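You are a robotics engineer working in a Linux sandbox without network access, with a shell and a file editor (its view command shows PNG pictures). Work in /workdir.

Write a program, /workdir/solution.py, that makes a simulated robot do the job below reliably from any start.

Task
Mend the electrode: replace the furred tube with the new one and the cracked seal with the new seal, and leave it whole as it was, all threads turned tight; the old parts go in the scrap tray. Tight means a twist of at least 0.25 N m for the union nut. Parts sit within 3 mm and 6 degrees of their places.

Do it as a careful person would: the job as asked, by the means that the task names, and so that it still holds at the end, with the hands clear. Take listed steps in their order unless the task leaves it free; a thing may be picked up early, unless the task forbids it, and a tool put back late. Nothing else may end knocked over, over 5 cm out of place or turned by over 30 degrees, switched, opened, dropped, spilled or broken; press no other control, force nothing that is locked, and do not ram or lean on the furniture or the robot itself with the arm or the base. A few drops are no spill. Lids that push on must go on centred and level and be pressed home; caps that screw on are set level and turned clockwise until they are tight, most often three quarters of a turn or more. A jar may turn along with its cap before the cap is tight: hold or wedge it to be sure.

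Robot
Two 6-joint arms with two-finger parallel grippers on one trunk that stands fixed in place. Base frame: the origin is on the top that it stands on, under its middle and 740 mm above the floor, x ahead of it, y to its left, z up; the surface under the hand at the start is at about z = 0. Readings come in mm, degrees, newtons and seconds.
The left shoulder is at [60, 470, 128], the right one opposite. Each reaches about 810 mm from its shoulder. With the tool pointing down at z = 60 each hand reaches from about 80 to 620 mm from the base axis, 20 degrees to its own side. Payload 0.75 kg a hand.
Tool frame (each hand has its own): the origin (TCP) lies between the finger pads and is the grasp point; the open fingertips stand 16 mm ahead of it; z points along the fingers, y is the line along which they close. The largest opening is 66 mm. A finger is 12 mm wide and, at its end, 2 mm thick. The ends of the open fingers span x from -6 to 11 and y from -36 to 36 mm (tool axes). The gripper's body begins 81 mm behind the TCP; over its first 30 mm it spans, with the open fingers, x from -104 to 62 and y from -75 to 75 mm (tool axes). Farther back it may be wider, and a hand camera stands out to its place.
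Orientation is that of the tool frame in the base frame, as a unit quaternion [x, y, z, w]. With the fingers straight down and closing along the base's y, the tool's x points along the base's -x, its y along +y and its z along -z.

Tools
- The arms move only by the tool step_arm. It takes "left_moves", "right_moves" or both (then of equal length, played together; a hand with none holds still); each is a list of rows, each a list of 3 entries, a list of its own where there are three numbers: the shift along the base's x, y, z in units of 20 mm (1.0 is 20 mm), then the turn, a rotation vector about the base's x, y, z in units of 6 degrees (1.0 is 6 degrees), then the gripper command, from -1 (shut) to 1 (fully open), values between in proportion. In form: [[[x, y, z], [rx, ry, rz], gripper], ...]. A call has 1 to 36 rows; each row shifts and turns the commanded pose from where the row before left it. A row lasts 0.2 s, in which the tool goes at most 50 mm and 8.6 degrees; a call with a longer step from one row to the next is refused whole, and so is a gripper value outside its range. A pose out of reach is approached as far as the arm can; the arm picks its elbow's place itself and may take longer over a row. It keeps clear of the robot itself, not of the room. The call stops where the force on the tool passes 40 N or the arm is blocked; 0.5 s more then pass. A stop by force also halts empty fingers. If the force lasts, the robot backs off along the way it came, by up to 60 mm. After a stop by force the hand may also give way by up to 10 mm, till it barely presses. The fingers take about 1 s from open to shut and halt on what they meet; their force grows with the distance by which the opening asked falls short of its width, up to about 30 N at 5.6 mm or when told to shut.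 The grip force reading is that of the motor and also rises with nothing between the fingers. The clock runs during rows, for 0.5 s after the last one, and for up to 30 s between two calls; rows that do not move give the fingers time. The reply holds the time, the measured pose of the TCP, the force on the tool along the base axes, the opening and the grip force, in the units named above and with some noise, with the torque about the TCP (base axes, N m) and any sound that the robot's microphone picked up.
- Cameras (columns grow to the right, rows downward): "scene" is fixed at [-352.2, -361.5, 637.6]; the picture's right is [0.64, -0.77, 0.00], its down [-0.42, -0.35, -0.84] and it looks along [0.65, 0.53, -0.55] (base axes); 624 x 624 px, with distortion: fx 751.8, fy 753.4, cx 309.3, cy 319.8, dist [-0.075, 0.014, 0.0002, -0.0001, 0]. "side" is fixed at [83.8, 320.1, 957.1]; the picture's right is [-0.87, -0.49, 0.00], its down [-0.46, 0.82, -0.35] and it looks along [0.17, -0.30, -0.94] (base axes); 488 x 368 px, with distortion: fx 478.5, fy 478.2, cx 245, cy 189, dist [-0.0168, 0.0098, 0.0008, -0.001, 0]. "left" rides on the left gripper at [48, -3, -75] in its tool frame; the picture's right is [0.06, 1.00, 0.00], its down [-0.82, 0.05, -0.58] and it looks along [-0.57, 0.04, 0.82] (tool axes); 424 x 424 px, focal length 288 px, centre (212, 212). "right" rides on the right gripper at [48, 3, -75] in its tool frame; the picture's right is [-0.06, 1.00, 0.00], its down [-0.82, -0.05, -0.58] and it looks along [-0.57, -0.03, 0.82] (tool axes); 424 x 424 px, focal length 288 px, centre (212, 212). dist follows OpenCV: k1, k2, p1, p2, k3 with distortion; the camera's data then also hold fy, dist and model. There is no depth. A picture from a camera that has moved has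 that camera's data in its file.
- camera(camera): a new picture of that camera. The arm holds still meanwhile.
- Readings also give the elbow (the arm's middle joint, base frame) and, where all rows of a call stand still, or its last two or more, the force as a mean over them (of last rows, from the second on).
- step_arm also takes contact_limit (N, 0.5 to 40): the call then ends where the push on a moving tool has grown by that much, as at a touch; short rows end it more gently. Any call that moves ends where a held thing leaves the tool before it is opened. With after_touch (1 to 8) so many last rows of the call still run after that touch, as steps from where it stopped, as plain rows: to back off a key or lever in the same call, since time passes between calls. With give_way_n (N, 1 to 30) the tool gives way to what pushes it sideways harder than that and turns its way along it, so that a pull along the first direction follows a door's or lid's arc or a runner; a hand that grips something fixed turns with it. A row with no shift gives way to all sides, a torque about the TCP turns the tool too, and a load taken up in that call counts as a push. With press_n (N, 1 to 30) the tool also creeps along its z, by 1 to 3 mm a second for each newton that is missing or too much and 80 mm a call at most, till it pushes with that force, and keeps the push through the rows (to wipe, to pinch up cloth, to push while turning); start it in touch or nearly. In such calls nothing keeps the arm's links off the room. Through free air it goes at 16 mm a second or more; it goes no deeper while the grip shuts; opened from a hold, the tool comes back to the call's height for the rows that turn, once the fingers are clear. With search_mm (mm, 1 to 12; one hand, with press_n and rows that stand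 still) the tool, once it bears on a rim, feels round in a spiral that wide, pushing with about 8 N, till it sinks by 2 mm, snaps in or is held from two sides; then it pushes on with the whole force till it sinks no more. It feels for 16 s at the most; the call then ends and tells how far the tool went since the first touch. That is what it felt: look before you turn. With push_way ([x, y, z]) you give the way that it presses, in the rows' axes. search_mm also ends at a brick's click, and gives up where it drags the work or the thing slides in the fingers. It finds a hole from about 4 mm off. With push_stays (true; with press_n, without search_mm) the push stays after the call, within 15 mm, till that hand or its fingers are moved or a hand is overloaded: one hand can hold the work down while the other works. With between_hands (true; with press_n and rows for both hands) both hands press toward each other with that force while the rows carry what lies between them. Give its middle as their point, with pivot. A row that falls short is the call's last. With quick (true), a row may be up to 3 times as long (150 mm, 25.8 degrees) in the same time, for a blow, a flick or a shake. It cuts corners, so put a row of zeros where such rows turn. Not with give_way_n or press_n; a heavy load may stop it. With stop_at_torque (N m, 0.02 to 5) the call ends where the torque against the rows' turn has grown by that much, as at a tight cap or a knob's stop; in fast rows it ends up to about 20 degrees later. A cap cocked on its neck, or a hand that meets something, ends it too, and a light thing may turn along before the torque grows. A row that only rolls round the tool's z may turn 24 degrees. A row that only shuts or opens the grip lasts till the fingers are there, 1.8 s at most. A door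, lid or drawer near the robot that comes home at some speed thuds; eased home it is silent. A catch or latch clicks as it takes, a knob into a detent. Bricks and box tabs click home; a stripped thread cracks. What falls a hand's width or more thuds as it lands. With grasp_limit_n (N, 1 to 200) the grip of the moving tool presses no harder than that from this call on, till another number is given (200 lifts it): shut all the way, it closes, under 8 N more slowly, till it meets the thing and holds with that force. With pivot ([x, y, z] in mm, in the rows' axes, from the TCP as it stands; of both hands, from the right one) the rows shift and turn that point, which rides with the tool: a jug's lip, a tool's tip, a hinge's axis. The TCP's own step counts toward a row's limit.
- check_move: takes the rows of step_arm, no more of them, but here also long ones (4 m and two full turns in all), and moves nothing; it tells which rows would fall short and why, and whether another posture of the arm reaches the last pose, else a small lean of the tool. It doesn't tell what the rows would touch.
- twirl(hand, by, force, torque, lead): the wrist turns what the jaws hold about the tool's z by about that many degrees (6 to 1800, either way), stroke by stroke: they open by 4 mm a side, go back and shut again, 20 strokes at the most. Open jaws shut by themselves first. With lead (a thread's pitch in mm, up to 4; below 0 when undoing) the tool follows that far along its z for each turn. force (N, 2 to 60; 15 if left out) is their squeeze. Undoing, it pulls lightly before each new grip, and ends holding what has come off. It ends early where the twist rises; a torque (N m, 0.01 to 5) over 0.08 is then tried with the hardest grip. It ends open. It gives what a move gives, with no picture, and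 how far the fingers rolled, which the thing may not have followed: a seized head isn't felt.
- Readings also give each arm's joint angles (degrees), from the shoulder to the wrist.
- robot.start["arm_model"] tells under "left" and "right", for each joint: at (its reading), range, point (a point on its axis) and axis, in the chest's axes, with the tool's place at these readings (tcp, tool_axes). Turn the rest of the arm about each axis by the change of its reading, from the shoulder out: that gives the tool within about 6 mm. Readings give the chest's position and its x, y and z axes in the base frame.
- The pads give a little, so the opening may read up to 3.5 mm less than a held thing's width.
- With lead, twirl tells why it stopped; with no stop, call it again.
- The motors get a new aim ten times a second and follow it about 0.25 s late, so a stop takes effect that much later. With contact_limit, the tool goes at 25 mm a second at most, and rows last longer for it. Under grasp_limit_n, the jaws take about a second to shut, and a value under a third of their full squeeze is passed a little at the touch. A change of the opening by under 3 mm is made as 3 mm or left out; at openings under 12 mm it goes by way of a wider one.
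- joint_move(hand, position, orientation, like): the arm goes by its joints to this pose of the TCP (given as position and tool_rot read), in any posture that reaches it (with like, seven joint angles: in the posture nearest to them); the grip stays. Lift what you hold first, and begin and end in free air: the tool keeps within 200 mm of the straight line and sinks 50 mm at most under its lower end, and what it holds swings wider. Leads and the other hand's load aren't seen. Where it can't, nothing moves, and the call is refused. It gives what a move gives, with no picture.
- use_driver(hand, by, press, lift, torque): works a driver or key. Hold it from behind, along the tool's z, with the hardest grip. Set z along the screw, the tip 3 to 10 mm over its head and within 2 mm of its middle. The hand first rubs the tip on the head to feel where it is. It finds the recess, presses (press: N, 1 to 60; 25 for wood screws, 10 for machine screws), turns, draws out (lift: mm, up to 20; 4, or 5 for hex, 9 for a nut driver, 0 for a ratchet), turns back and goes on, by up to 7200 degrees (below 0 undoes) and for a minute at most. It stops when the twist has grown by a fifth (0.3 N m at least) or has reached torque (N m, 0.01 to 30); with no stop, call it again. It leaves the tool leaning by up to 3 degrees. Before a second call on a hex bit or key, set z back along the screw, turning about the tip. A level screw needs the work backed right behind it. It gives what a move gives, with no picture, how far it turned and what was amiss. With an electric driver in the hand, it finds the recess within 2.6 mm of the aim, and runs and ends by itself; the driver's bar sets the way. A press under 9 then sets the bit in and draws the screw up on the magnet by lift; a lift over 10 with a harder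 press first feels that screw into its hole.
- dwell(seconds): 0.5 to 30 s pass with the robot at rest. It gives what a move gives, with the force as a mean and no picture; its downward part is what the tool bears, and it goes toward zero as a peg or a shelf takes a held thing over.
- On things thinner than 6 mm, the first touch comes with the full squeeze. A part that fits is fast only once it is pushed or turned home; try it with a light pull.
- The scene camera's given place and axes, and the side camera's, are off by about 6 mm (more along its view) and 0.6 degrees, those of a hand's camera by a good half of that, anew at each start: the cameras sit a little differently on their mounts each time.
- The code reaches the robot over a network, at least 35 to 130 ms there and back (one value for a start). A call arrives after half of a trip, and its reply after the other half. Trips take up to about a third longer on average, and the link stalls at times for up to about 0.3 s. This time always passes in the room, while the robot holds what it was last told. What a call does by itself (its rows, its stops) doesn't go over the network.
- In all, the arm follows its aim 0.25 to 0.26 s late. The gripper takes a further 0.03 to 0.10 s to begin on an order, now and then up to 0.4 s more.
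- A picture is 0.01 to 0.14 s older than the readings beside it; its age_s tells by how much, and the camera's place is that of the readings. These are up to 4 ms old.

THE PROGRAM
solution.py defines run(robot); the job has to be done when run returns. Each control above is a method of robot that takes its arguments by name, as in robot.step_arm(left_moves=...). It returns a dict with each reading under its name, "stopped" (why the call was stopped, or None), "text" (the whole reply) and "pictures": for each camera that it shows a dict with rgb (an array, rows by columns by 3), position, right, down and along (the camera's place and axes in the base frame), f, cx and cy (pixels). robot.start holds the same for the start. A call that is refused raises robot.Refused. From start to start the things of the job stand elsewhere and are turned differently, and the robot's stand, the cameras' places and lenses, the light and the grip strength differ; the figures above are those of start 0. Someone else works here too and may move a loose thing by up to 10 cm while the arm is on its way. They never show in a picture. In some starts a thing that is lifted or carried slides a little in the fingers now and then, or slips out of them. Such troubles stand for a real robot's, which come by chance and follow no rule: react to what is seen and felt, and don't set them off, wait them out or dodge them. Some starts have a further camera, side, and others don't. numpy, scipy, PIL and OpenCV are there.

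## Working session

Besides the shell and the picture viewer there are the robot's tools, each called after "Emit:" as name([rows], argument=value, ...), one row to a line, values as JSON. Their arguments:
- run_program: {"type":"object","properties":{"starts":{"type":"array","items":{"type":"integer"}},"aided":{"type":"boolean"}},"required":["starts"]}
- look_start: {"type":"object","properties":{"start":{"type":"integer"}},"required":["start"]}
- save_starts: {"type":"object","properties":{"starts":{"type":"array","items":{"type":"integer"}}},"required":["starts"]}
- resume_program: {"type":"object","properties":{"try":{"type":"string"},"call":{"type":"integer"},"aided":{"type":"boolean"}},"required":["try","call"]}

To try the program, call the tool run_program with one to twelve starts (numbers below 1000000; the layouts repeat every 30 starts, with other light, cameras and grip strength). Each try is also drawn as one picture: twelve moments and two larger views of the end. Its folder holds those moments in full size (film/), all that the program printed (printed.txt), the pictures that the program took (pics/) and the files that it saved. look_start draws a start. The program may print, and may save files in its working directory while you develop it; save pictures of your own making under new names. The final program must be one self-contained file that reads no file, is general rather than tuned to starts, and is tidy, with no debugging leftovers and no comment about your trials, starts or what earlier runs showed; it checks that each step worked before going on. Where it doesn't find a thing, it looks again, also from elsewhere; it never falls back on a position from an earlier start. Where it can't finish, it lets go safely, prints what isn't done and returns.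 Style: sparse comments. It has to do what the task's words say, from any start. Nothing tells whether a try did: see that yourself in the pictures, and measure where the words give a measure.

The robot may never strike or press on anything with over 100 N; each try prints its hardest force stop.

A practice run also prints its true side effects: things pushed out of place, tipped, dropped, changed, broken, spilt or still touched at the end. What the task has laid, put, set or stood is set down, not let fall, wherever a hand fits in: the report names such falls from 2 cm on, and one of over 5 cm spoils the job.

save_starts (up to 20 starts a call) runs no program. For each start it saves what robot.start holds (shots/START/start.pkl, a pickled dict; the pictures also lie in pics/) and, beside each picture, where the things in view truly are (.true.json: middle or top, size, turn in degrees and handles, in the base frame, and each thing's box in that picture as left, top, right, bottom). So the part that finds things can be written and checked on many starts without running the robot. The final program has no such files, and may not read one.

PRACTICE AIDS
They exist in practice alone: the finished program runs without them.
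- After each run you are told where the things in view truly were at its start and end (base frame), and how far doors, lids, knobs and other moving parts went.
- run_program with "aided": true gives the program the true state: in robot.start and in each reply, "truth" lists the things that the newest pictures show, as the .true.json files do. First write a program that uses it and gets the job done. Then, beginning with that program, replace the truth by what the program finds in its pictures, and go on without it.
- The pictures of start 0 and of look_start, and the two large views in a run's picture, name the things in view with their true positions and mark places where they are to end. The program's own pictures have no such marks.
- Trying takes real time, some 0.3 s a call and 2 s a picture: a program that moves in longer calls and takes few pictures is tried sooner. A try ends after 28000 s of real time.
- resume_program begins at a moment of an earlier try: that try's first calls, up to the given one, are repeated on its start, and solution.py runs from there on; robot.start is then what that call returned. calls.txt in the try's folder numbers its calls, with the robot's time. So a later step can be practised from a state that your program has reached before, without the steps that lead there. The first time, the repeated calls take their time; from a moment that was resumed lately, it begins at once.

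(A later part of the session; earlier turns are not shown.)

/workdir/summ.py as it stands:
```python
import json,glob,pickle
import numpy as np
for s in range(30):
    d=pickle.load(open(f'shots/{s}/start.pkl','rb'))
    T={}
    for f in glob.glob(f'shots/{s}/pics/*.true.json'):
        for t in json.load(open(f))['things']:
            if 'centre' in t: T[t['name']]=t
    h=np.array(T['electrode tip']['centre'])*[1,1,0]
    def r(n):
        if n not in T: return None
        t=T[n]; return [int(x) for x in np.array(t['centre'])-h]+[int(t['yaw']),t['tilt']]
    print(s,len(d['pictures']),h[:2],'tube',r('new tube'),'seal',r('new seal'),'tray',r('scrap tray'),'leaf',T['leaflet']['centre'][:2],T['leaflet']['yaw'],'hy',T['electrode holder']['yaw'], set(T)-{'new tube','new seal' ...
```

View /workdir/v/m2.png

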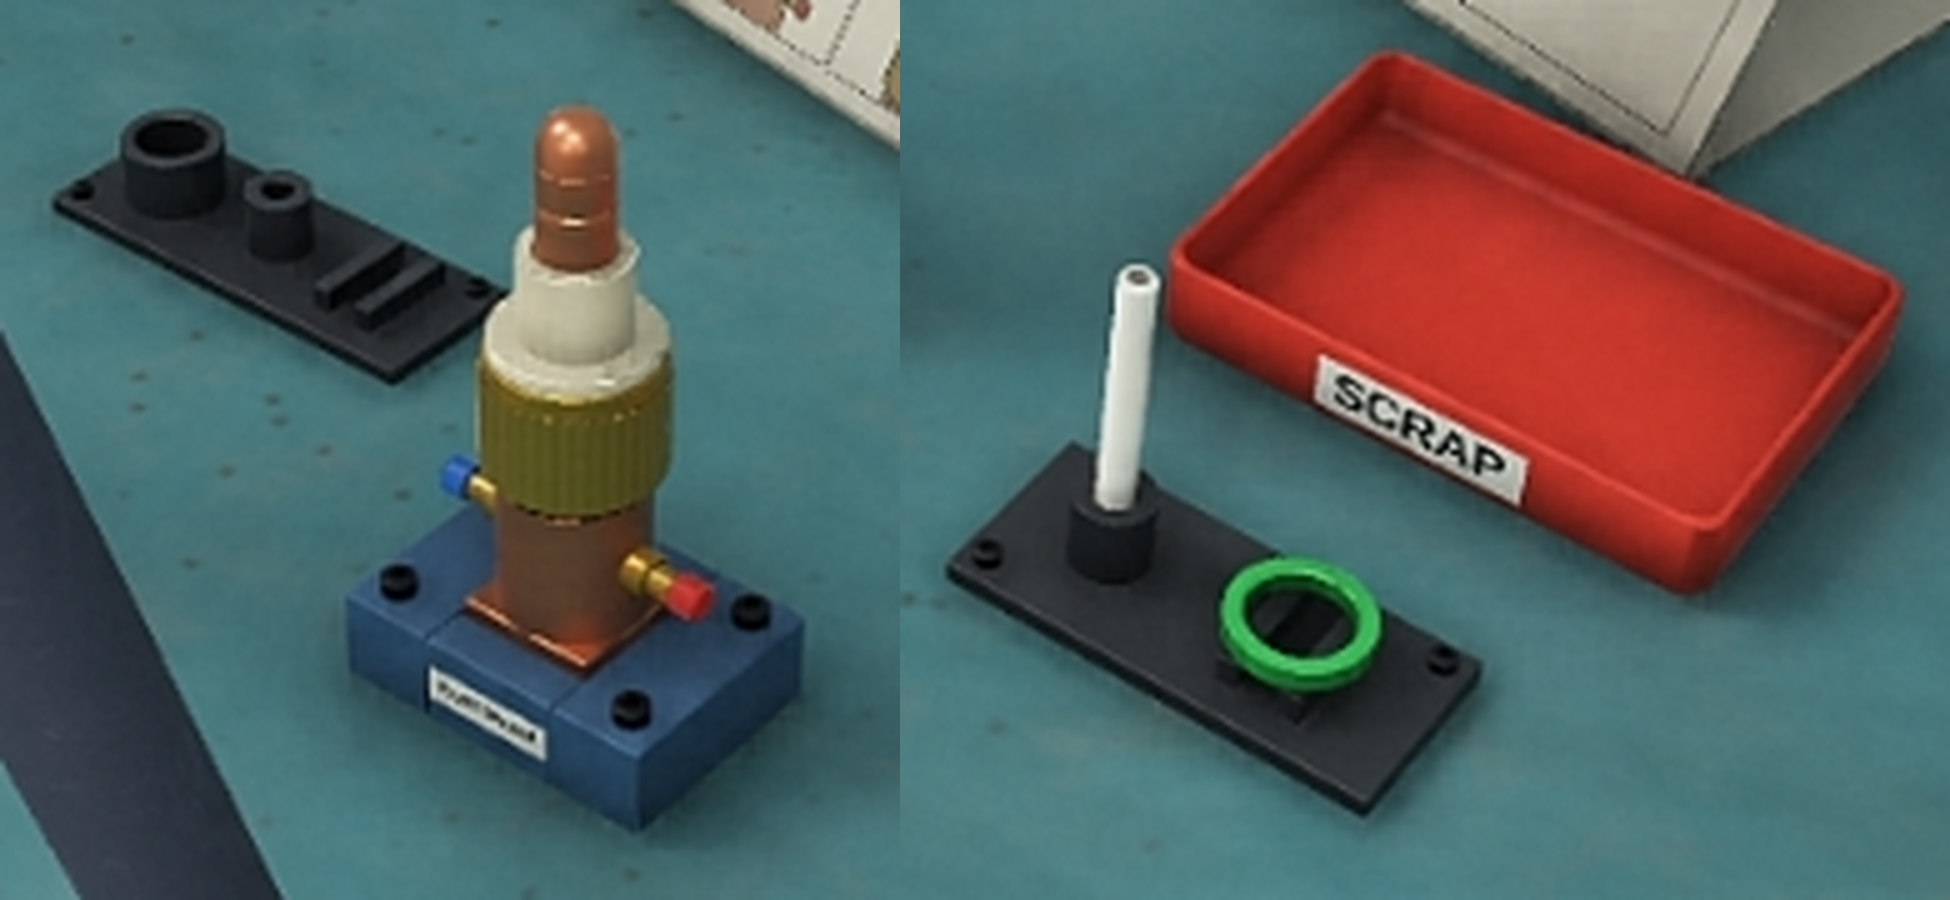

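```bash
cd /workdir; sed -i "s/T\['leaflet'\]\['centre'\]\[:2\],T\['leaflet'\]\['yaw'\]/r('leaflet')/" summ.py; python3 summ.py | tail -8;  python3 -c "
from PIL import Image
ims=[Image.open(f'shots/{s}/pics/000_scene.png') for s in [6,8,10,11,14,24]]
W=Image.new('RGB',(624*3,624*2))
for i,im in enumerate(ims): W.paste(im,((i%3)*624,(i//3)*624))
W.save('v/m1.png')
"
```

```text
16 4 [260.  50.] tube [-20, -162, 49, -90, 0] seal [-20, -212, 17, -90, 0] tray [110, -200, 13, -90, 0] leaf [271, 152, 133, -77, 0] hy -90.0 set() [-276.   593.8 1118. ] 777
17 4 [310. 150.] tube [-20, -162, 49, -90, 0] seal [-20, -212, 17, -90, 0] tray [110, -200, 13, -90, 0] leaf [335, -47, 133, -84, 0] hy -90.0 set() [-221.1  461.3  647.5] 654
18 4 [260.   0.] tube [-20, -162, 49, -90, 0] seal [-20, -212, 17, -90, 0] tray [110, -200, 13, -90, 0] leaf [346, 8, 133, -79, 0] hy -90.0 set() [-82.2 600.8 852.6] 558
19 4 [210. 100.] tube [-20, -162, 49, -90, 0] seal [-12, -211, 17, -91, 0] tray [110, -200, 13, -90, 0] leaf [237, 155, 133, -86, 0] hy -90.0 set() [-583.9  853.8  787.8] 777
20 4 [160. 150.] tube [-20, -162, 49, -90, 0] seal [-20, -212, 17, -90, 0] tray None leaf [342, -57, 133, -101, 0] hy -90.0 set() [-298.8 -451.8  876.5] 777
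21 4 [210.  50.] tube [-20, -162, 49, -90, 0] seal [-14, -211, 17, -93, 0] tray [110, -200, 13, -90, 0] leaf [334, 35, 133, -79, 0] hy -90.0 set() [-13.3 453.  796.5] 572
22 4 [260. 100.] tube [-20, -162, 49, -90, 0] seal [-20, -212, 17, -90, 0] tray [110, -200, 13, -90, 0] leaf [274, 119, 133, -104, 0] hy -90.0 set() [-269.4 -235.6  783.2] 753
23 4 [160.  50.] tube [-20, -162, 49, -90, 0] seal [-20, -212, 17, -90, 0] tray [110, -200, 13, -90, 0] leaf [231, 154, 133, -100, 0] hy -90.0 set() [-225.8  671.2  716.4] 605Traceback (most recent call last):
  File "/workdir/summ.py", line 13, in <module>
    print(s,len(d['pictures']),h[:2],'tube',r('new tube'),'seal',r('new seal'),'tray',r('scrap tray'),'leaf',r('leaflet'),'hy',T['electrode holder']['yaw'], set(T)-{'new tube','new seal','electrode shank','spatter guard','union nut','electrode tip','electrode holder','scrap tray','leaflet'}, d['pictures']['scene']['position'], int(d['pictures']['scene']['f']))
                                                                                                                               ~^^^^^^^^^^^^^^^^^^^^
KeyError: 'electrode holder'
```

View /workdir/v/m1.png

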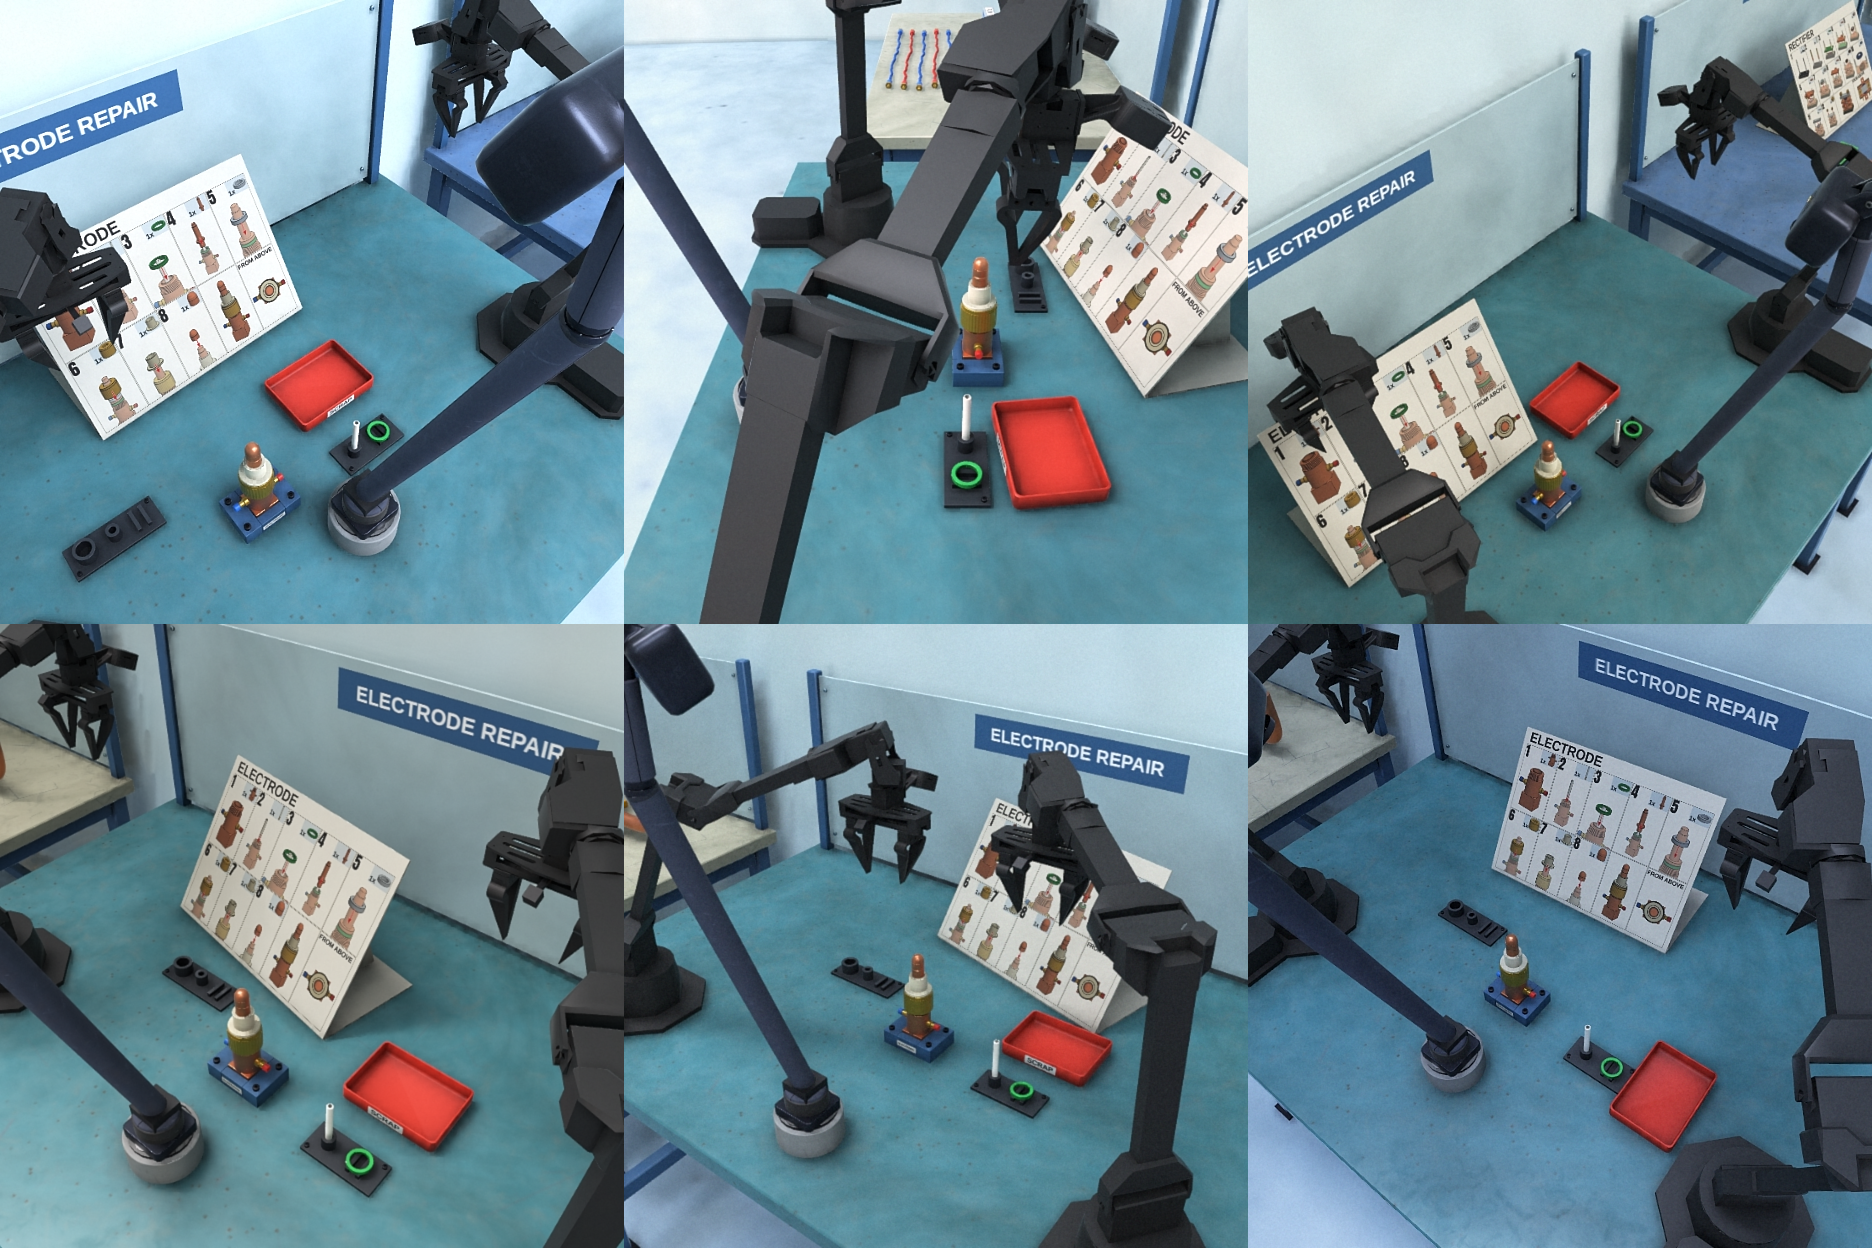

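```bash
cd /workdir; sed -i "s/'hy',T\['electrode holder'\]\['yaw'\],//" summ.py; python3 summ.py | tail -6;  python3 -c "
from PIL import Image
W=Image.new('RGB',(312*8,312*4))
for s in range(30): W.paste(Image.open(f'shots/{s}/pics/000_scene.png').resize((312,312),Image.LANCZOS),((s%8)*312,(s//8)*312))
W.save('v/m1.png')
"
cat > solution.py <<'E'
import numpy as np
from scipy.spatial.transform import Rotation as Rot

def run(robot):
    st = robot.start
    state = {}
    for h in ('left','right'):
        state[h] = [np.array(st[h+'_position']), Rot.from_quat(st[h+'_tool_rot'])]
    def go(h, p, R, g=1.0):
        p0, R0 = state[h]
        d = np.array(p,float)-p0
        rv = (R*R0.inv()).as_rotvec(degrees=True)
        n = int(max(np.ceil(np.linalg.norm(d)/25), np.ceil(np.linalg.norm(rv)/7), 1))
        rows = [[list(d/n/20), list(rv/n/6), g] for _ in range(n)] + [[[0,0,0],[0,0,0],g]]*2
        r = robot.step_arm(**{h+'_moves': rows})
        print(r['text'])
        print({k:v for k,v in r.items() if k not in ('text','pictures')}, list(r['pictures']))
        state[h] = [np.array(p,float), R]
        return r
    D = Rot.from_quat([0,1,0,0])
    def pitch(a): return Rot.from_euler('y', a, degrees=True)*D
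    # look at the leaflet
    go('right', [250,-250,300], D)
    for y,z in [(200,250),(80,250),(-20,250),(-20,130),(80,130),(200,130)]:
        go('left', [390,y,z], pitch(-80))
        robot.camera(camera='left')
    go('left', [300,200,280], D)
    for p in [(230,100,260),(280,290,150),(280,290,80),(280,320,80)]:
        go('left', p, D)
        r = robot.camera(camera='left')
        print(r['text'])
    go('left', [280,320,280], D)
    for p in [(200,-90,200),(190,-112,70)]:
        go('right', p, D)
        robot.camera(camera='right')
    robot.camera(camera='scene')
E
```

```text
24 4 [160.   0.] tube [-20, -162, 49, -90, 0] seal [-20, -212, 17, -90, 0] tray [-8, -301, 13, 180, 0] leaf None set() [-264.4 -418.8  852.2] 585
25 4 [160.  50.] tube [-20, -162, 49, -90, 0] seal [-20, -212, 17, -90, 0] tray [110, -200, 13, -90, 0] leaf [267, 157, 133, -78, 0] set() [-227.9 -564.4 1143.9] 777
26 4 [210. 100.] tube [-20, -162, 49, -90, 0] seal [-20, -212, 17, -90, 0] tray [110, -200, 13, -90, 0] leaf [350, -84, 133, -84, 0] set() [-127.6  411.4  811.5] 670
27 4 [210. 100.] tube [-20, -162, 49, -90, 0] seal [-20, -212, 17, -90, 0] tray [110, -200, 13, -90, 0] leaf [302, 158, 133, -78, 0] set() [-389.2  631.4 1072.7] 777
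28 4 [260.  50.] tube [-20, -162, 49, -90, 0] seal [-20, -212, 17, -90, 0] tray [110, -200, 13, -90, 0] leaf [257, 142, 133, -82, 0] set() [-243.6  742.1 1052.8] 777
29 4 [210.  50.] tube [-20, -162, 49, -90, 0] seal [-23, -211, 17, -87, 0] tray [110, -200, 13, -90, 0] leaf [271, 110, 133, -93, 0] set() [-502.5 -566.1  961.3] 777
```

View /workdir/v/m1.png

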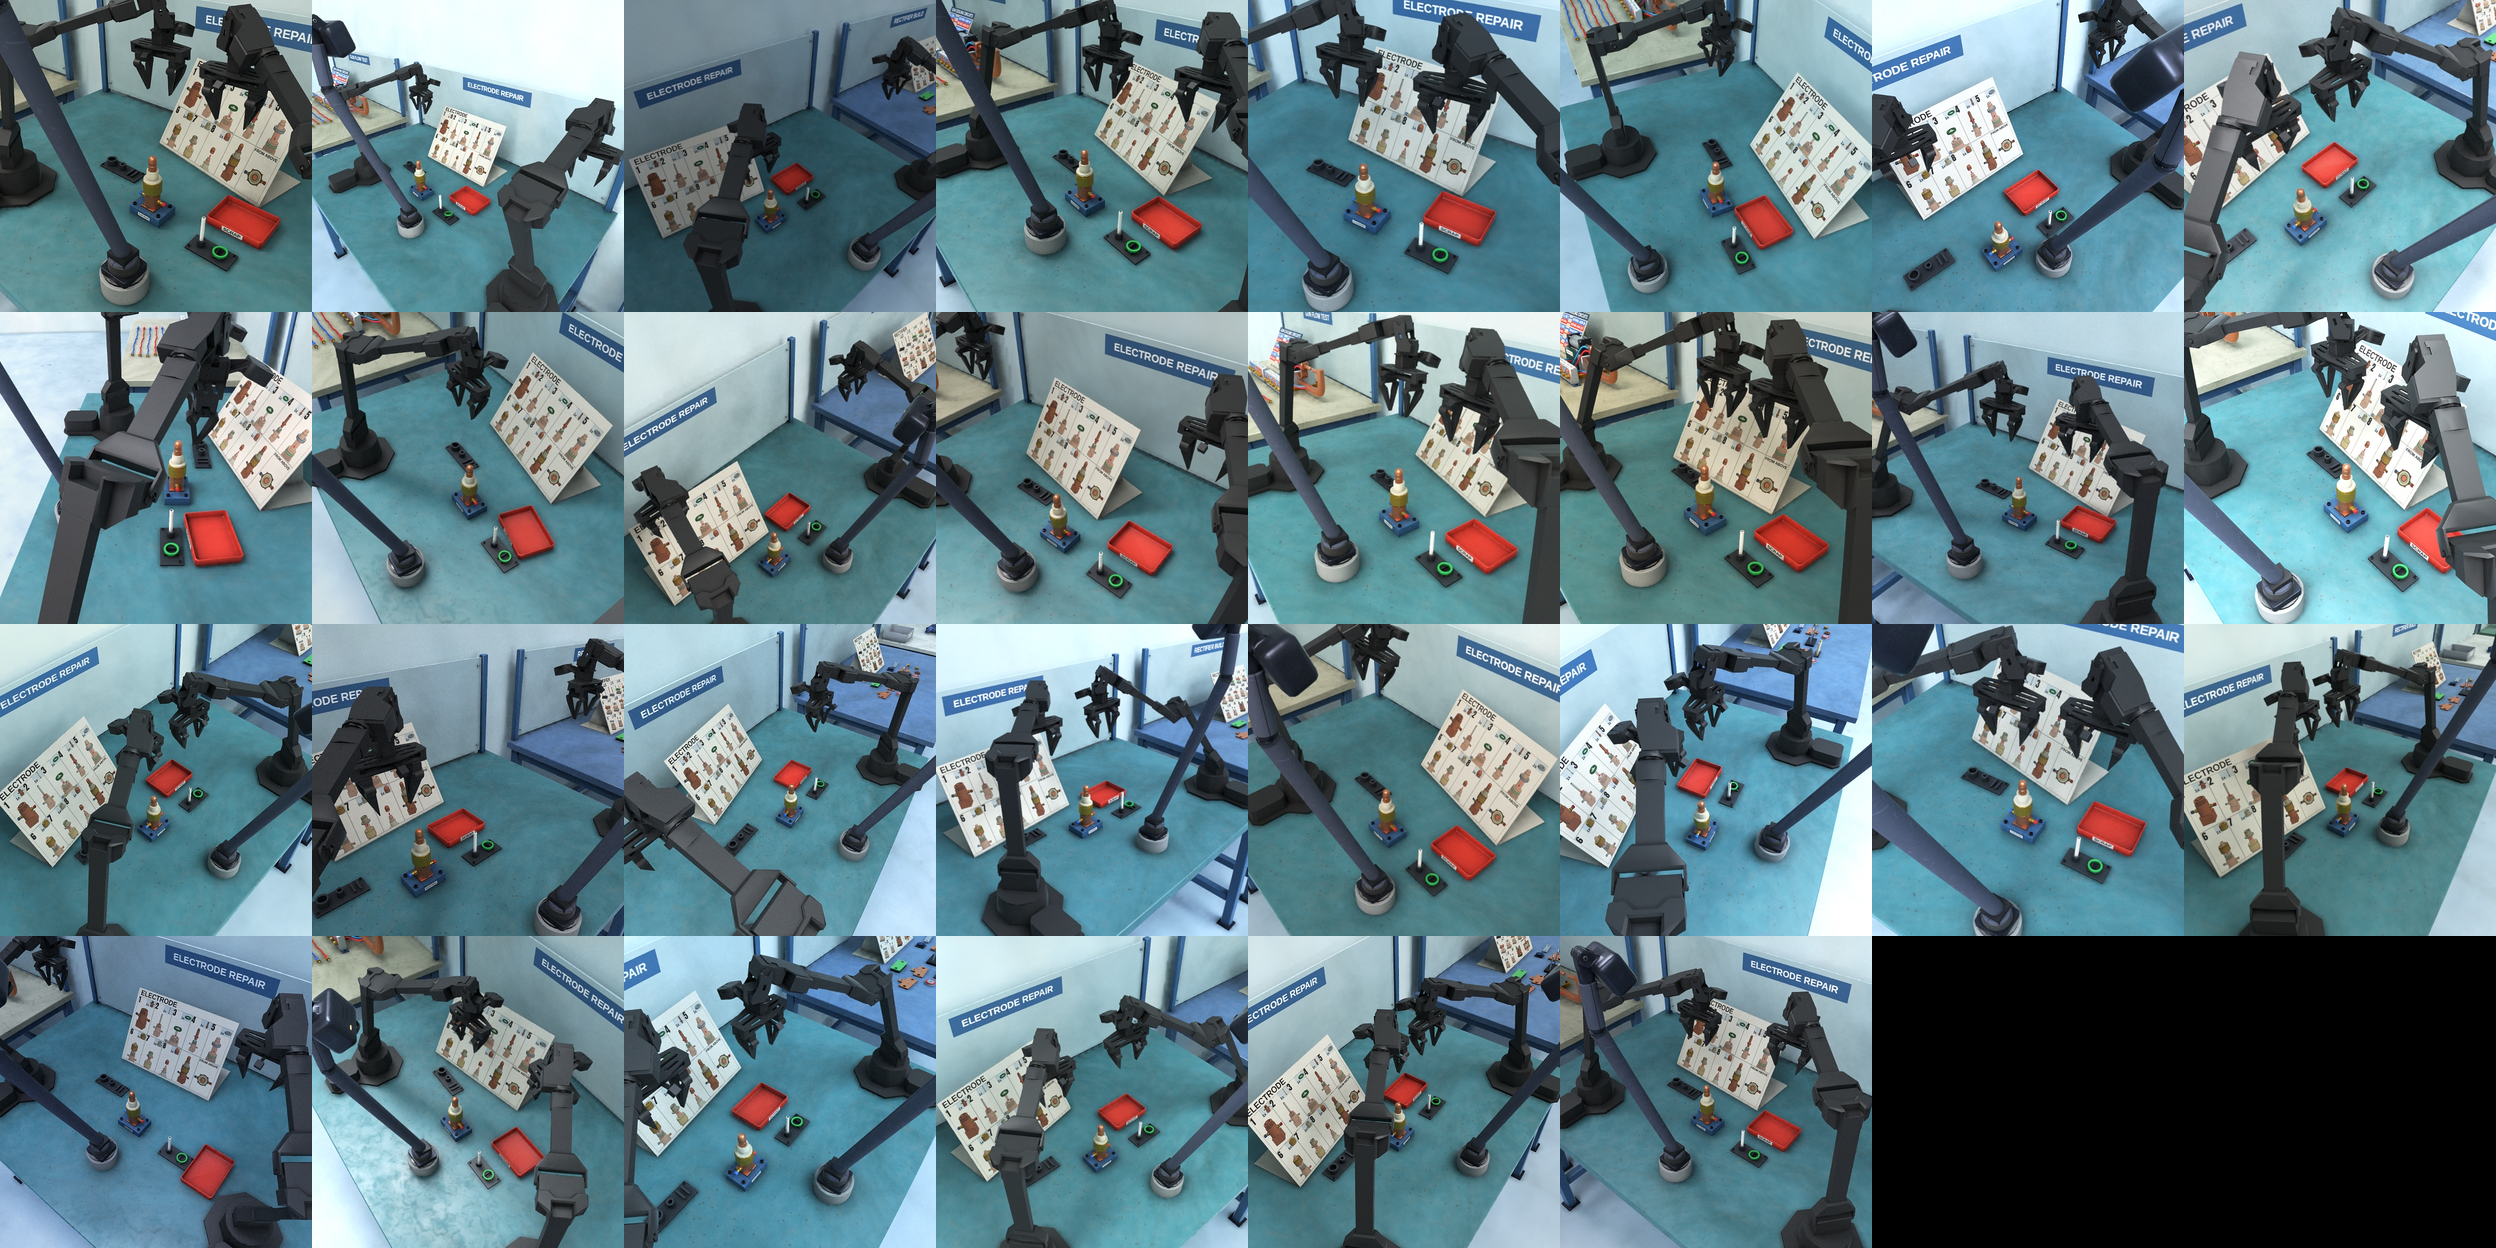

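```bash
cd /workdir; python3 - <<'E'
s=open('solution.py').read()
s=s.replace("""    for y,z in [(200,250),(80,250),(-20,250),(-20,130),(80,130),(200,130)]:
        go('left', [390,y,z], pitch(-80))
""","""    for x,y,z in [(480,190,230),(470,80,230),(450,-10,230),(410,0,130),(420,80,130),(440,190,130)]:
        go('left', [x,y,z], pitch(-25))
""").replace("go('left', [300,200,280], D)","go('left', [400,200,280], D)")
open('solution.py','w').write(s)
E
```

```text
(no output)
```

Emit:
run_program(starts=[0], aided=true)

```text
start 0: the program ran to its end; ended at 33 s after 28 calls; force stops 0; side effects: none; picture: runs/003_start0/film.png
truly, at the start (base frame, mm): new tube middle [190.0, -62.0, 49.0], turned -90.0 degrees; new seal middle [190.0, -112.0, 17.0], turned -90.0 degrees; electrode shank middle [210.0, 100.0, 113.0], turned -90.0 degrees; spatter guard middle [210.0, 100.0, 122.0], turned -90.0 degrees; union nut middle [210.0, 100.0, 91.0], turned -90.0 degrees; electrode tip middle [210.0, 100.0, 162.0], turned -90.0 degrees; scrap tray top [320.0, -100.0, 4.0], turned -90.0 degrees; electrode holder middle [210.0, 100.0, 43.0], turned -90.0 degrees; scrap tray middle [320.0, -100.0, 13.0], turned -90.0 degrees; leaflet middle [540.0, 79.0, 133.0], turned -103.0 degrees
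truly, at the end (base frame, mm): new tube middle [190.0, -59.0, 49.0], turned -90.0 degrees; new seal middle [190.0, -112.0, 17.0], turned -90.0 degrees; electrode shank middle [210.0, 100.0, 113.0], turned -90.0 degrees; spatter guard middle [210.0, 100.0, 122.0], turned -90.0 degrees; union nut middle [210.0, 100.0, 91.0], turned -90.0 degrees; electrode tip middle [210.0, 100.0, 162.0], turned -90.0 degrees; scrap tray top [320.0, -100.0, 4.0], turned -90.0 degrees; scrap tray middle [320.0, -100.0, 13.0], turned -90.0 degrees; electrode holder middle [210.0, 100.0, 43.0], turned -90.0 degrees; leaflet middle [540.0, 79.0, 133.0], turned -103.0 degrees
9.1, 0.0, 107.9, -0.2, 61.9, 70.0]
right_elbow: [96.1, -370.0, 415.0]
right joints allow a turn about the tool's z of: [100.0, -240.0]
chest position: [-0.1, 0.0, 127.8]
chest axes: [[1.0, 0.0, 0.0], [0.0, 1.0, 0.0], [0.0, 0.0, 1.0]]
{'stopped': None, 'clock': 32.6, 'left_position': [287.0, 359.2, 281.7], 'left_tool_rot': [0.0, 1.0, -0.003, 0.001], 'left_ft_force': [-0.2, 1.2, -4.2], 'left_mean force': [-0.65, 1.03, -4.66], 'left_torque': [-0.09, -0.28, -0.06], 'left_grip_width': 65.9, 'left_grasp_force': 0.1, 'left_joint angles': [25.7, -19.5, 0.0, 99.8, 0.3, 99.5, 25.7], 'left_elbow': [20.0, 488.9, 431.1], 'right_position': [189.2, -115.9, 78.9], 'right_tool_rot': [-0.001, 1.0, 0.008, 0.005], 'right_ft_force': [0.6, 1.8, 4.9], 'right_mean force': [0.58, 1.91, 4.86], 'right_torque': [-0.24, 0.16, 0.0], 'right_grip_width': 65.9, 'right_grasp_force': 0.0, 'right_joint angles': [70.1, 9.1, 0.0, 107.9, -0.2, 61.9, 70.0], 'right_elbow': [96.1, -370.0, 415.0], "right joints allow a turn about the tool's z of": [100.0, -240.0], 'chest position': [-0.1, 0.0, 127.8], 'chest axes': [[1.0, 0.0, 0.0], [0.0, 1.0, 0.0], [0.0, 0.0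, 1.0]], 'truth': [{'name': 'new tube', 'centre': [190.0, -59.0, 49.0], 'size': [9.0, 9.0, 85.0], 'yaw': -90.0, 'tilt': 5, 'foot_top_z': [6.0, 91.0]}, {'name': 'new seal', 'centre': [190.0, -112.0, 17.0], 'size': [35.0, 35.0, 6.0], 'yaw': -90.0, 'tilt': 0, 'foot_top_z': [14.0, 20.0]}, {'name': 'electrode shank', 'centre': [210.0, 100.0, 113.0], 'size': [34.0, 34.0, 94.0], 'yaw': -90.0, 'tilt': 0, 'foot_top_z': [66.0, 160.0]}, {'name': 'spatter guard', 'centre': [210.0, 100.0, 122.0], 'size': [44.0, 44.0, 28.0], 'yaw': -90.0, 'tilt': 0, 'foot_top_z': [108.0, 136.0]}, {'name': 'union nut', 'centre': [210.0, 100.0, 91.0], 'size': [48.0, 48.0, 34.0], 'yaw': -90.0, 'tilt': 0, 'foot_top_z': [74.0, 108.0]}, {'name': 'electrode tip', 'centre': [210.0, 100.0, 162.0], 'size': [20.0, 20.0, 23.0], 'yaw': -90.0, 'tilt': 0, 'foot_top_z': [150.0, 173.0]}, {'name': 'scrap tray', 'top': [320.0, -100.0, 4.0], 'size': [138.0, 98.0], 'yaw': -90.0}, {'name': 'scrap tray', 'centre': [320.0, -100.0, 13.0], 'size': [150.0, 110.0, 25.0], 'yaw': -90.0, 'tilt': 0, 'foot_top_z': [0.0, 25.0]}, {'name': 'electrode holder', 'centre': [210.0, 100.0, 43.0], 'size': [82.0, 40.0, 85.0], 'yaw': -90.0, 'tilt': 0, 'foot_top_z': [0.0, 85.0]}, {'name': 'leaflet', 'centre': [540.0, 79.0, 133.0], 'size': [420.0, 193.0, 265.0], 'yaw': -103.0, 'tilt': 0, 'foot_top_z': [0.0, 265.0]}]} []
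```

```bash
cd /workdir; ls runs/003_start0 runs/003_start0/pics; cat runs/003_start0/calls.txt | cut -c1-200 | head -40; head -40 runs/003_start0/printed.txt | cut -c1-250
cat > mont.py <<'E'
import sys
from PIL import Image, ImageDraw
def mont(files,out,cols=3,size=None,crop=None):
    ims=[Image.open(f).convert('RGB') for f in files]
    if crop: ims=[i.crop(crop) for i in ims]
    if size: ims=[i.resize((size,int(size*i.size[1]/i.size[0])),Image.LANCZOS) for i in ims]
    w=max(i.size[0] for i in ims);h=max(i.size[1] for i in ims)
    cols=min(cols,len(ims))
    W=Image.new('RGB',(w*cols,h*((len(ims)+cols-1)//cols)))
    for k,i in enumerate(ims):
        ImageDraw.Draw(i).text((3,3),files[k].split('/')[-1],fill=(255,255,0))
        W.paste(i,((k%cols)*w,(k//cols)*h))
    W.save(out)
if __name__=='__main__':
    mont(sys.argv[3:],'v/m.png',int(sys.argv[1]),int(sys.argv[2]) or None)
E
python3 mont.py 3 600 $(ls runs/003_start0/pics/*left.png | head -7 | tail -6)
```

```text
runs/003_start0:
calls.txt
film
film.png
pics
printed.txt
solution.py

runs/003_start0/pics:
000_left.json
000_left.png
000_right.json
000_right.png
000_scene.json
000_scene.png
000_side.json
000_side.png
004_left.json
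004_left.png
006_left.json
006_left.png
008_left.json
008_left.png
011_left.json
011_left.png
013_left.json
013_left.png
015_left.json
015_left.png
019_left.json
019_left.png
022_left.json
022_left.png
024_left.json
024_left.png
026_left.json
026_left.png
030_right.json
030_right.png
032_right.json
032_right.png
033_scene.json
033_scene.png
1 2.6 s step_arm
2 5.1 s step_arm
3 5.2 s camera
4 7.1 s step_arm
5 7.2 s camera
6 8.3 s step_arm
7 8.4 s camera
8 10.4 s step_arm
9 10.5 s camera
10 12.2 s step_arm
11 12.3 s camera
12 14.2 s step_arm
13 14.3 s camera
14 16.7 s step_arm
15 19.2 s step_arm
16 19.3 s camera
17 22.2 s step_arm
18 22.2 s camera
19 23.8 s step_arm
20 23.9 s camera
21 25.2 s step_arm
22 25.2 s camera
23 27.8 s step_arm
24 30.4 s step_arm
25 30.4 s camera
26 32.6 s step_arm
27 32.6 s camera
28 32.7 s camera
clock: 2.6
left_position: [313.6, 166.2, 299.5]
left_tool_rot: [0.001, 1.0, 0.003, -0.003]
left_ft_force: [-1.0, 0.6, -0.6]
left_mean force: [0.19, 0.08, -0.52]
left_torque: [-0.11, -0.09, 0.02]
left_grip_width: 65.9
left_grasp_force: 0.1
left_joint angles: [50.2, 9.8, 0.0, 63.5, 0.0, 107.2, 50.1]
left_elbow: [130.0, 385.9, 412.9]
right_position: [250.0, -246.6, 303.3]
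right_tool_rot: [-0.001, 1.0, 0.0, 0.0]
right_ft_force: [5.9, 10.0, 7.0]
right_mean force: [6.66, 9.04, 6.65]
right_torque: [0.07, -0.17, -0.04]
right_grip_width: 65.9
right_grasp_force: 0.1
right_joint angles: [49.6, -10.9, 0.0, 87.6, 0.1, 103.4, 49.5]
right_elbow: [60.9, -469.0, 434.1]
right joints allow a turn about the tool's z of: [120.0, -220.0]
chest position: [-0.1, 0.0, 127.8]
chest axes: [[1.0, 0.0, 0.0], [0.0, 1.0, 0.0], [0.0, 0.0, 1.0]]
{'stopped': None, 'clock': 2.6, 'left_position': [313.6, 166.2, 299.5], 'left_tool_rot': [0.001, 1.0, 0.003, -0.003], 'left_ft_force': [-1.0, 0.6, -0.6], 'left_mean force': [0.19, 0.08, -0.52], 'left_torque': [-0.11, -0.09, 0.02], 'left_grip_width': 
clock: 5.1
left_position: [476.3, 190.7, 235.2]
left_tool_rot: [0.001, 0.976, -0.007, 0.216]
left_ft_force: [-2.6, 0.8, 3.2]
left_mean force: [-0.27, -0.89, 4.8]
left_torque: [0.14, 0.34, 0.1]
left_grip_width: 65.9
left_grasp_force: 0.1
left_joint angles: [39.8, 14.3, 0.0, 73.3, -15.7, 72.7, 41.7]
left_elbow: [161.0, 386.0, 404.1]
right_position: [249.8, -247.0, 303.1]
right_tool_rot: [0.0, 1.0, 0.0, -0.001]
right_ft_force: [5.4, 8.0, 4.9]
right_mean force: [5.18, 8.06, 5.74]
right_torque: [0.04, -0.14, -0.03]
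right_grip_width: 65.9
right_grasp_force: 0.1
```

View /workdir/v/m.png

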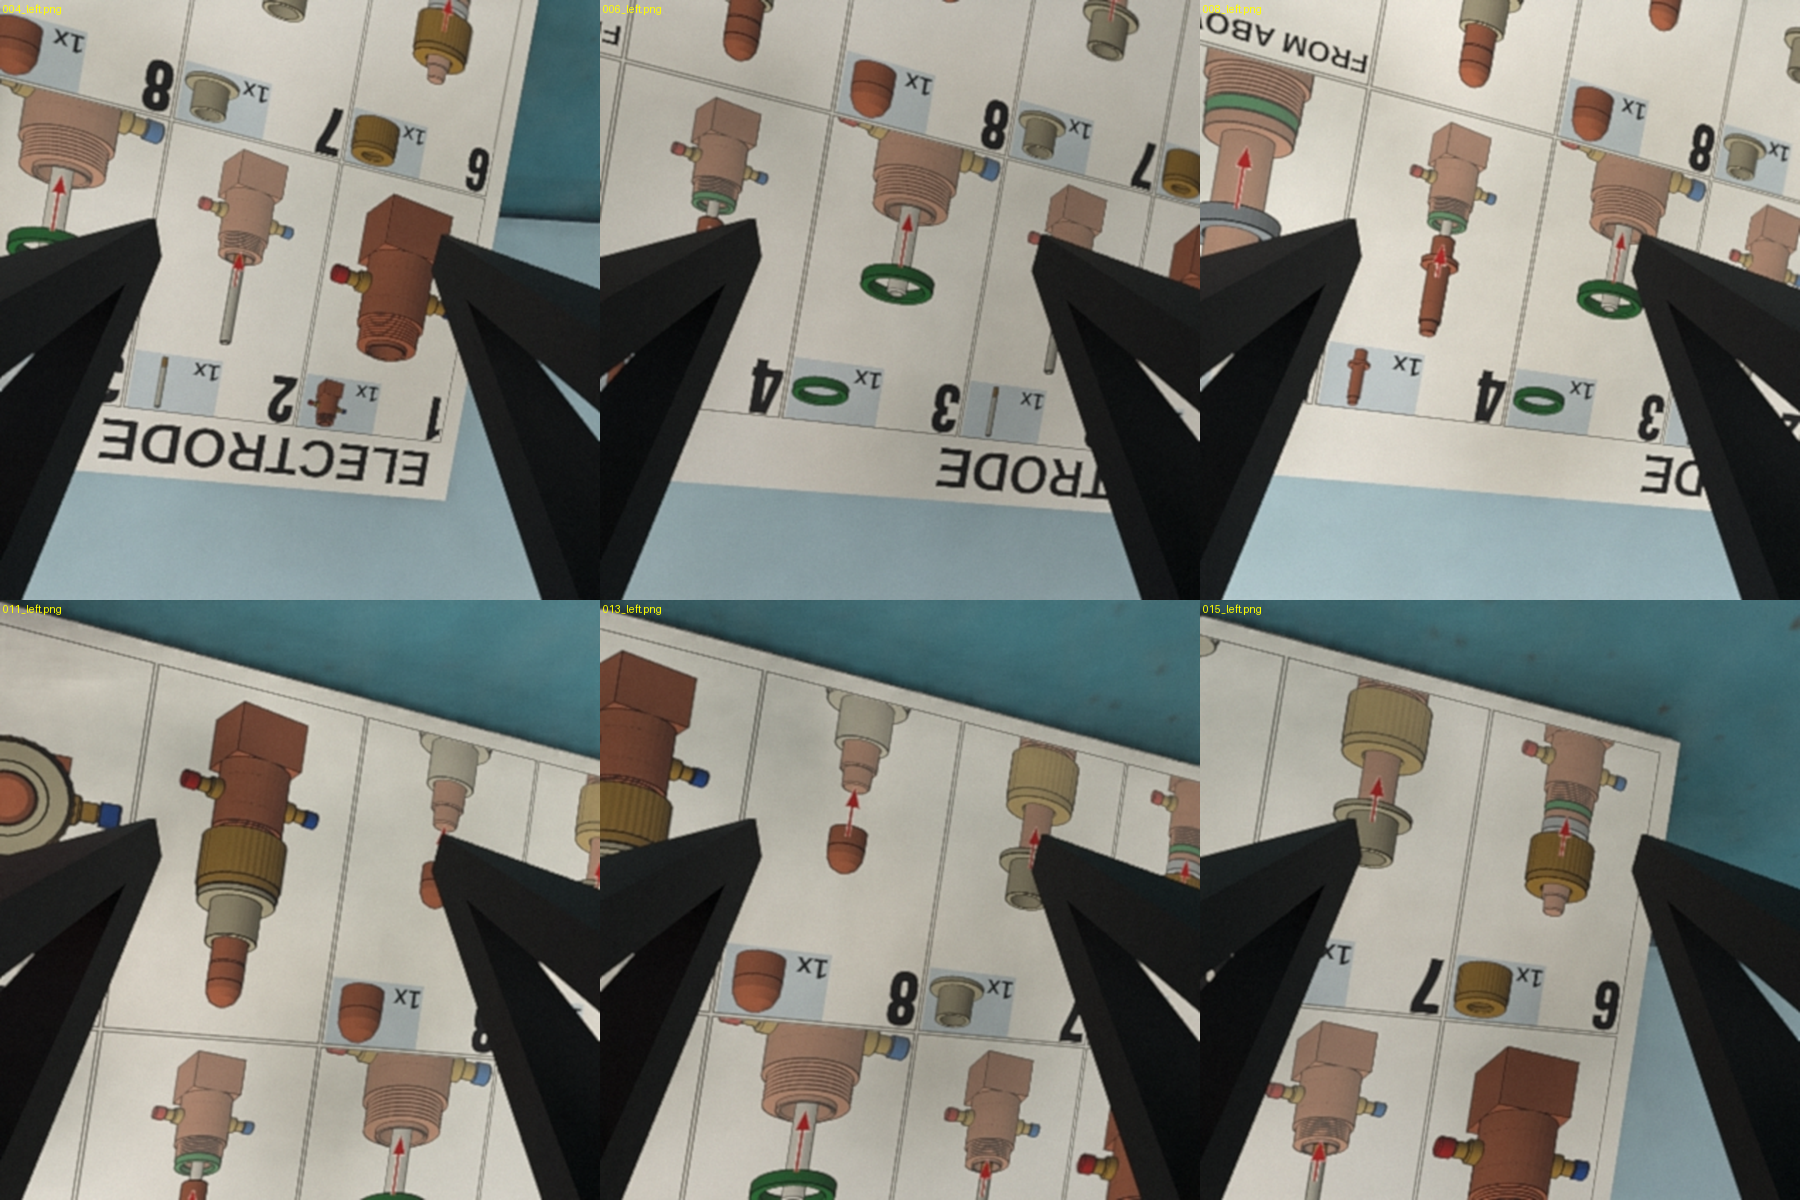

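```bash
cd /workdir; grep -E "^(clock|left_position|right_position|left_tool_rot|stopped|[A-Z])" runs/003_start0/printed.txt | cut -c1-300 | paste - - - - | head -40; grep -vE "^(clock|left_|right_|chest|\{)" runs/003_start0/printed.txt | sort | uniq -c; python3 mont.py 3 600 $(ls runs/003_start0/pics/*left.png | tail -4) $(ls runs/003_start0/pics/*right.png | tail -2)
```

```text
clock: 2.6	left_position: [313.6, 166.2, 299.5]	left_tool_rot: [0.001, 1.0, 0.003, -0.003]	right_position: [250.0, -246.6, 303.3]
clock: 5.1	left_position: [476.3, 190.7, 235.2]	left_tool_rot: [0.001, 0.976, -0.007, 0.216]	right_position: [249.8, -247.0, 303.1]
clock: 7.1	left_position: [467.6, 83.7, 230.6]	left_tool_rot: [0.003, 0.976, -0.003, 0.217]	right_position: [249.9, -247.2, 303.1]
clock: 8.3	left_position: [456.7, 32.1, 230.4]	left_tool_rot: [0.001, 0.976, -0.006, 0.219]	right_position: [249.8, -247.3, 303.1]
clock: 10.4	left_position: [415.1, 41.5, 109.7]	left_tool_rot: [0.005, 0.978, 0.014, 0.206]	right_position: [249.7, -247.5, 303.1]
clock: 12.2	left_position: [426.3, 120.2, 116.4]	left_tool_rot: [0.004, 0.978, 0.01, 0.207]	right_position: [249.6, -247.7, 303.2]
clock: 14.2	left_position: [444.9, 229.0, 119.8]	left_tool_rot: [0.004, 0.978, 0.006, 0.206]	right_position: [249.5, -248.0, 303.0]
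clock: 16.7	left_position: [406.0, 240.9, 283.8]	left_tool_rot: [-0.001, 1.0, -0.004, 0.004]	right_position: [249.4, -248.2, 303.1]
clock: 19.2	left_position: [241.0, 135.2, 254.2]	left_tool_rot: [0.0, 1.0, 0.008, -0.001]	right_position: [249.3, -248.4, 303.1]
clock: 22.2	left_position: [285.7, 330.2, 150.1]	left_tool_rot: [0.0, 1.0, 0.002, -0.004]	right_position: [249.4, -248.6, 303.5]
clock: 23.8	left_position: [287.0, 330.3, 87.4]	left_tool_rot: [0.0, 1.0, -0.006, 0.008]	right_position: [249.3, -248.7, 303.5]
clock: 25.2	left_position: [285.6, 359.9, 80.5]	left_tool_rot: [0.0, 1.0, -0.002, -0.002]	right_position: [249.3, -248.7, 303.6]
clock: 27.8	left_position: [286.9, 359.8, 280.5]	left_tool_rot: [0.0, 1.0, -0.003, 0.0]	right_position: [249.3, -248.9, 303.7]
clock: 30.4	left_position: [287.0, 359.4, 281.2]	left_tool_rot: [0.0, 1.0, -0.003, 0.001]	right_position: [199.9, -96.9, 207.1]
clock: 32.6	left_position: [287.0, 359.2, 281.7]	left_tool_rot: [0.0, 1.0, -0.003, 0.001]	right_position: [189.2, -115.9, 78.9]
      1 left hand out of reach, approached as far as the arm can: row 3 (row 3: the arm is stretched; short by 16.0 mm and 0.0 degrees)
      3 left joints allow a turn about the tool's z of: [200.0, -140.0]
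      2 left joints allow a turn about the tool's z of: [200.0, -150.0]
      1 left joints allow a turn about the tool's z of: [210.0, -130.0]
      3 left joints allow a turn about the tool's z of: [220.0, -120.0]
      3 left joints allow a turn about the tool's z of: [230.0, -110.0]
      2 right joints allow a turn about the tool's z of: [100.0, -240.0]
      1 right joints allow a turn about the tool's z of: [120.0, -220.0]
      4 taken
```

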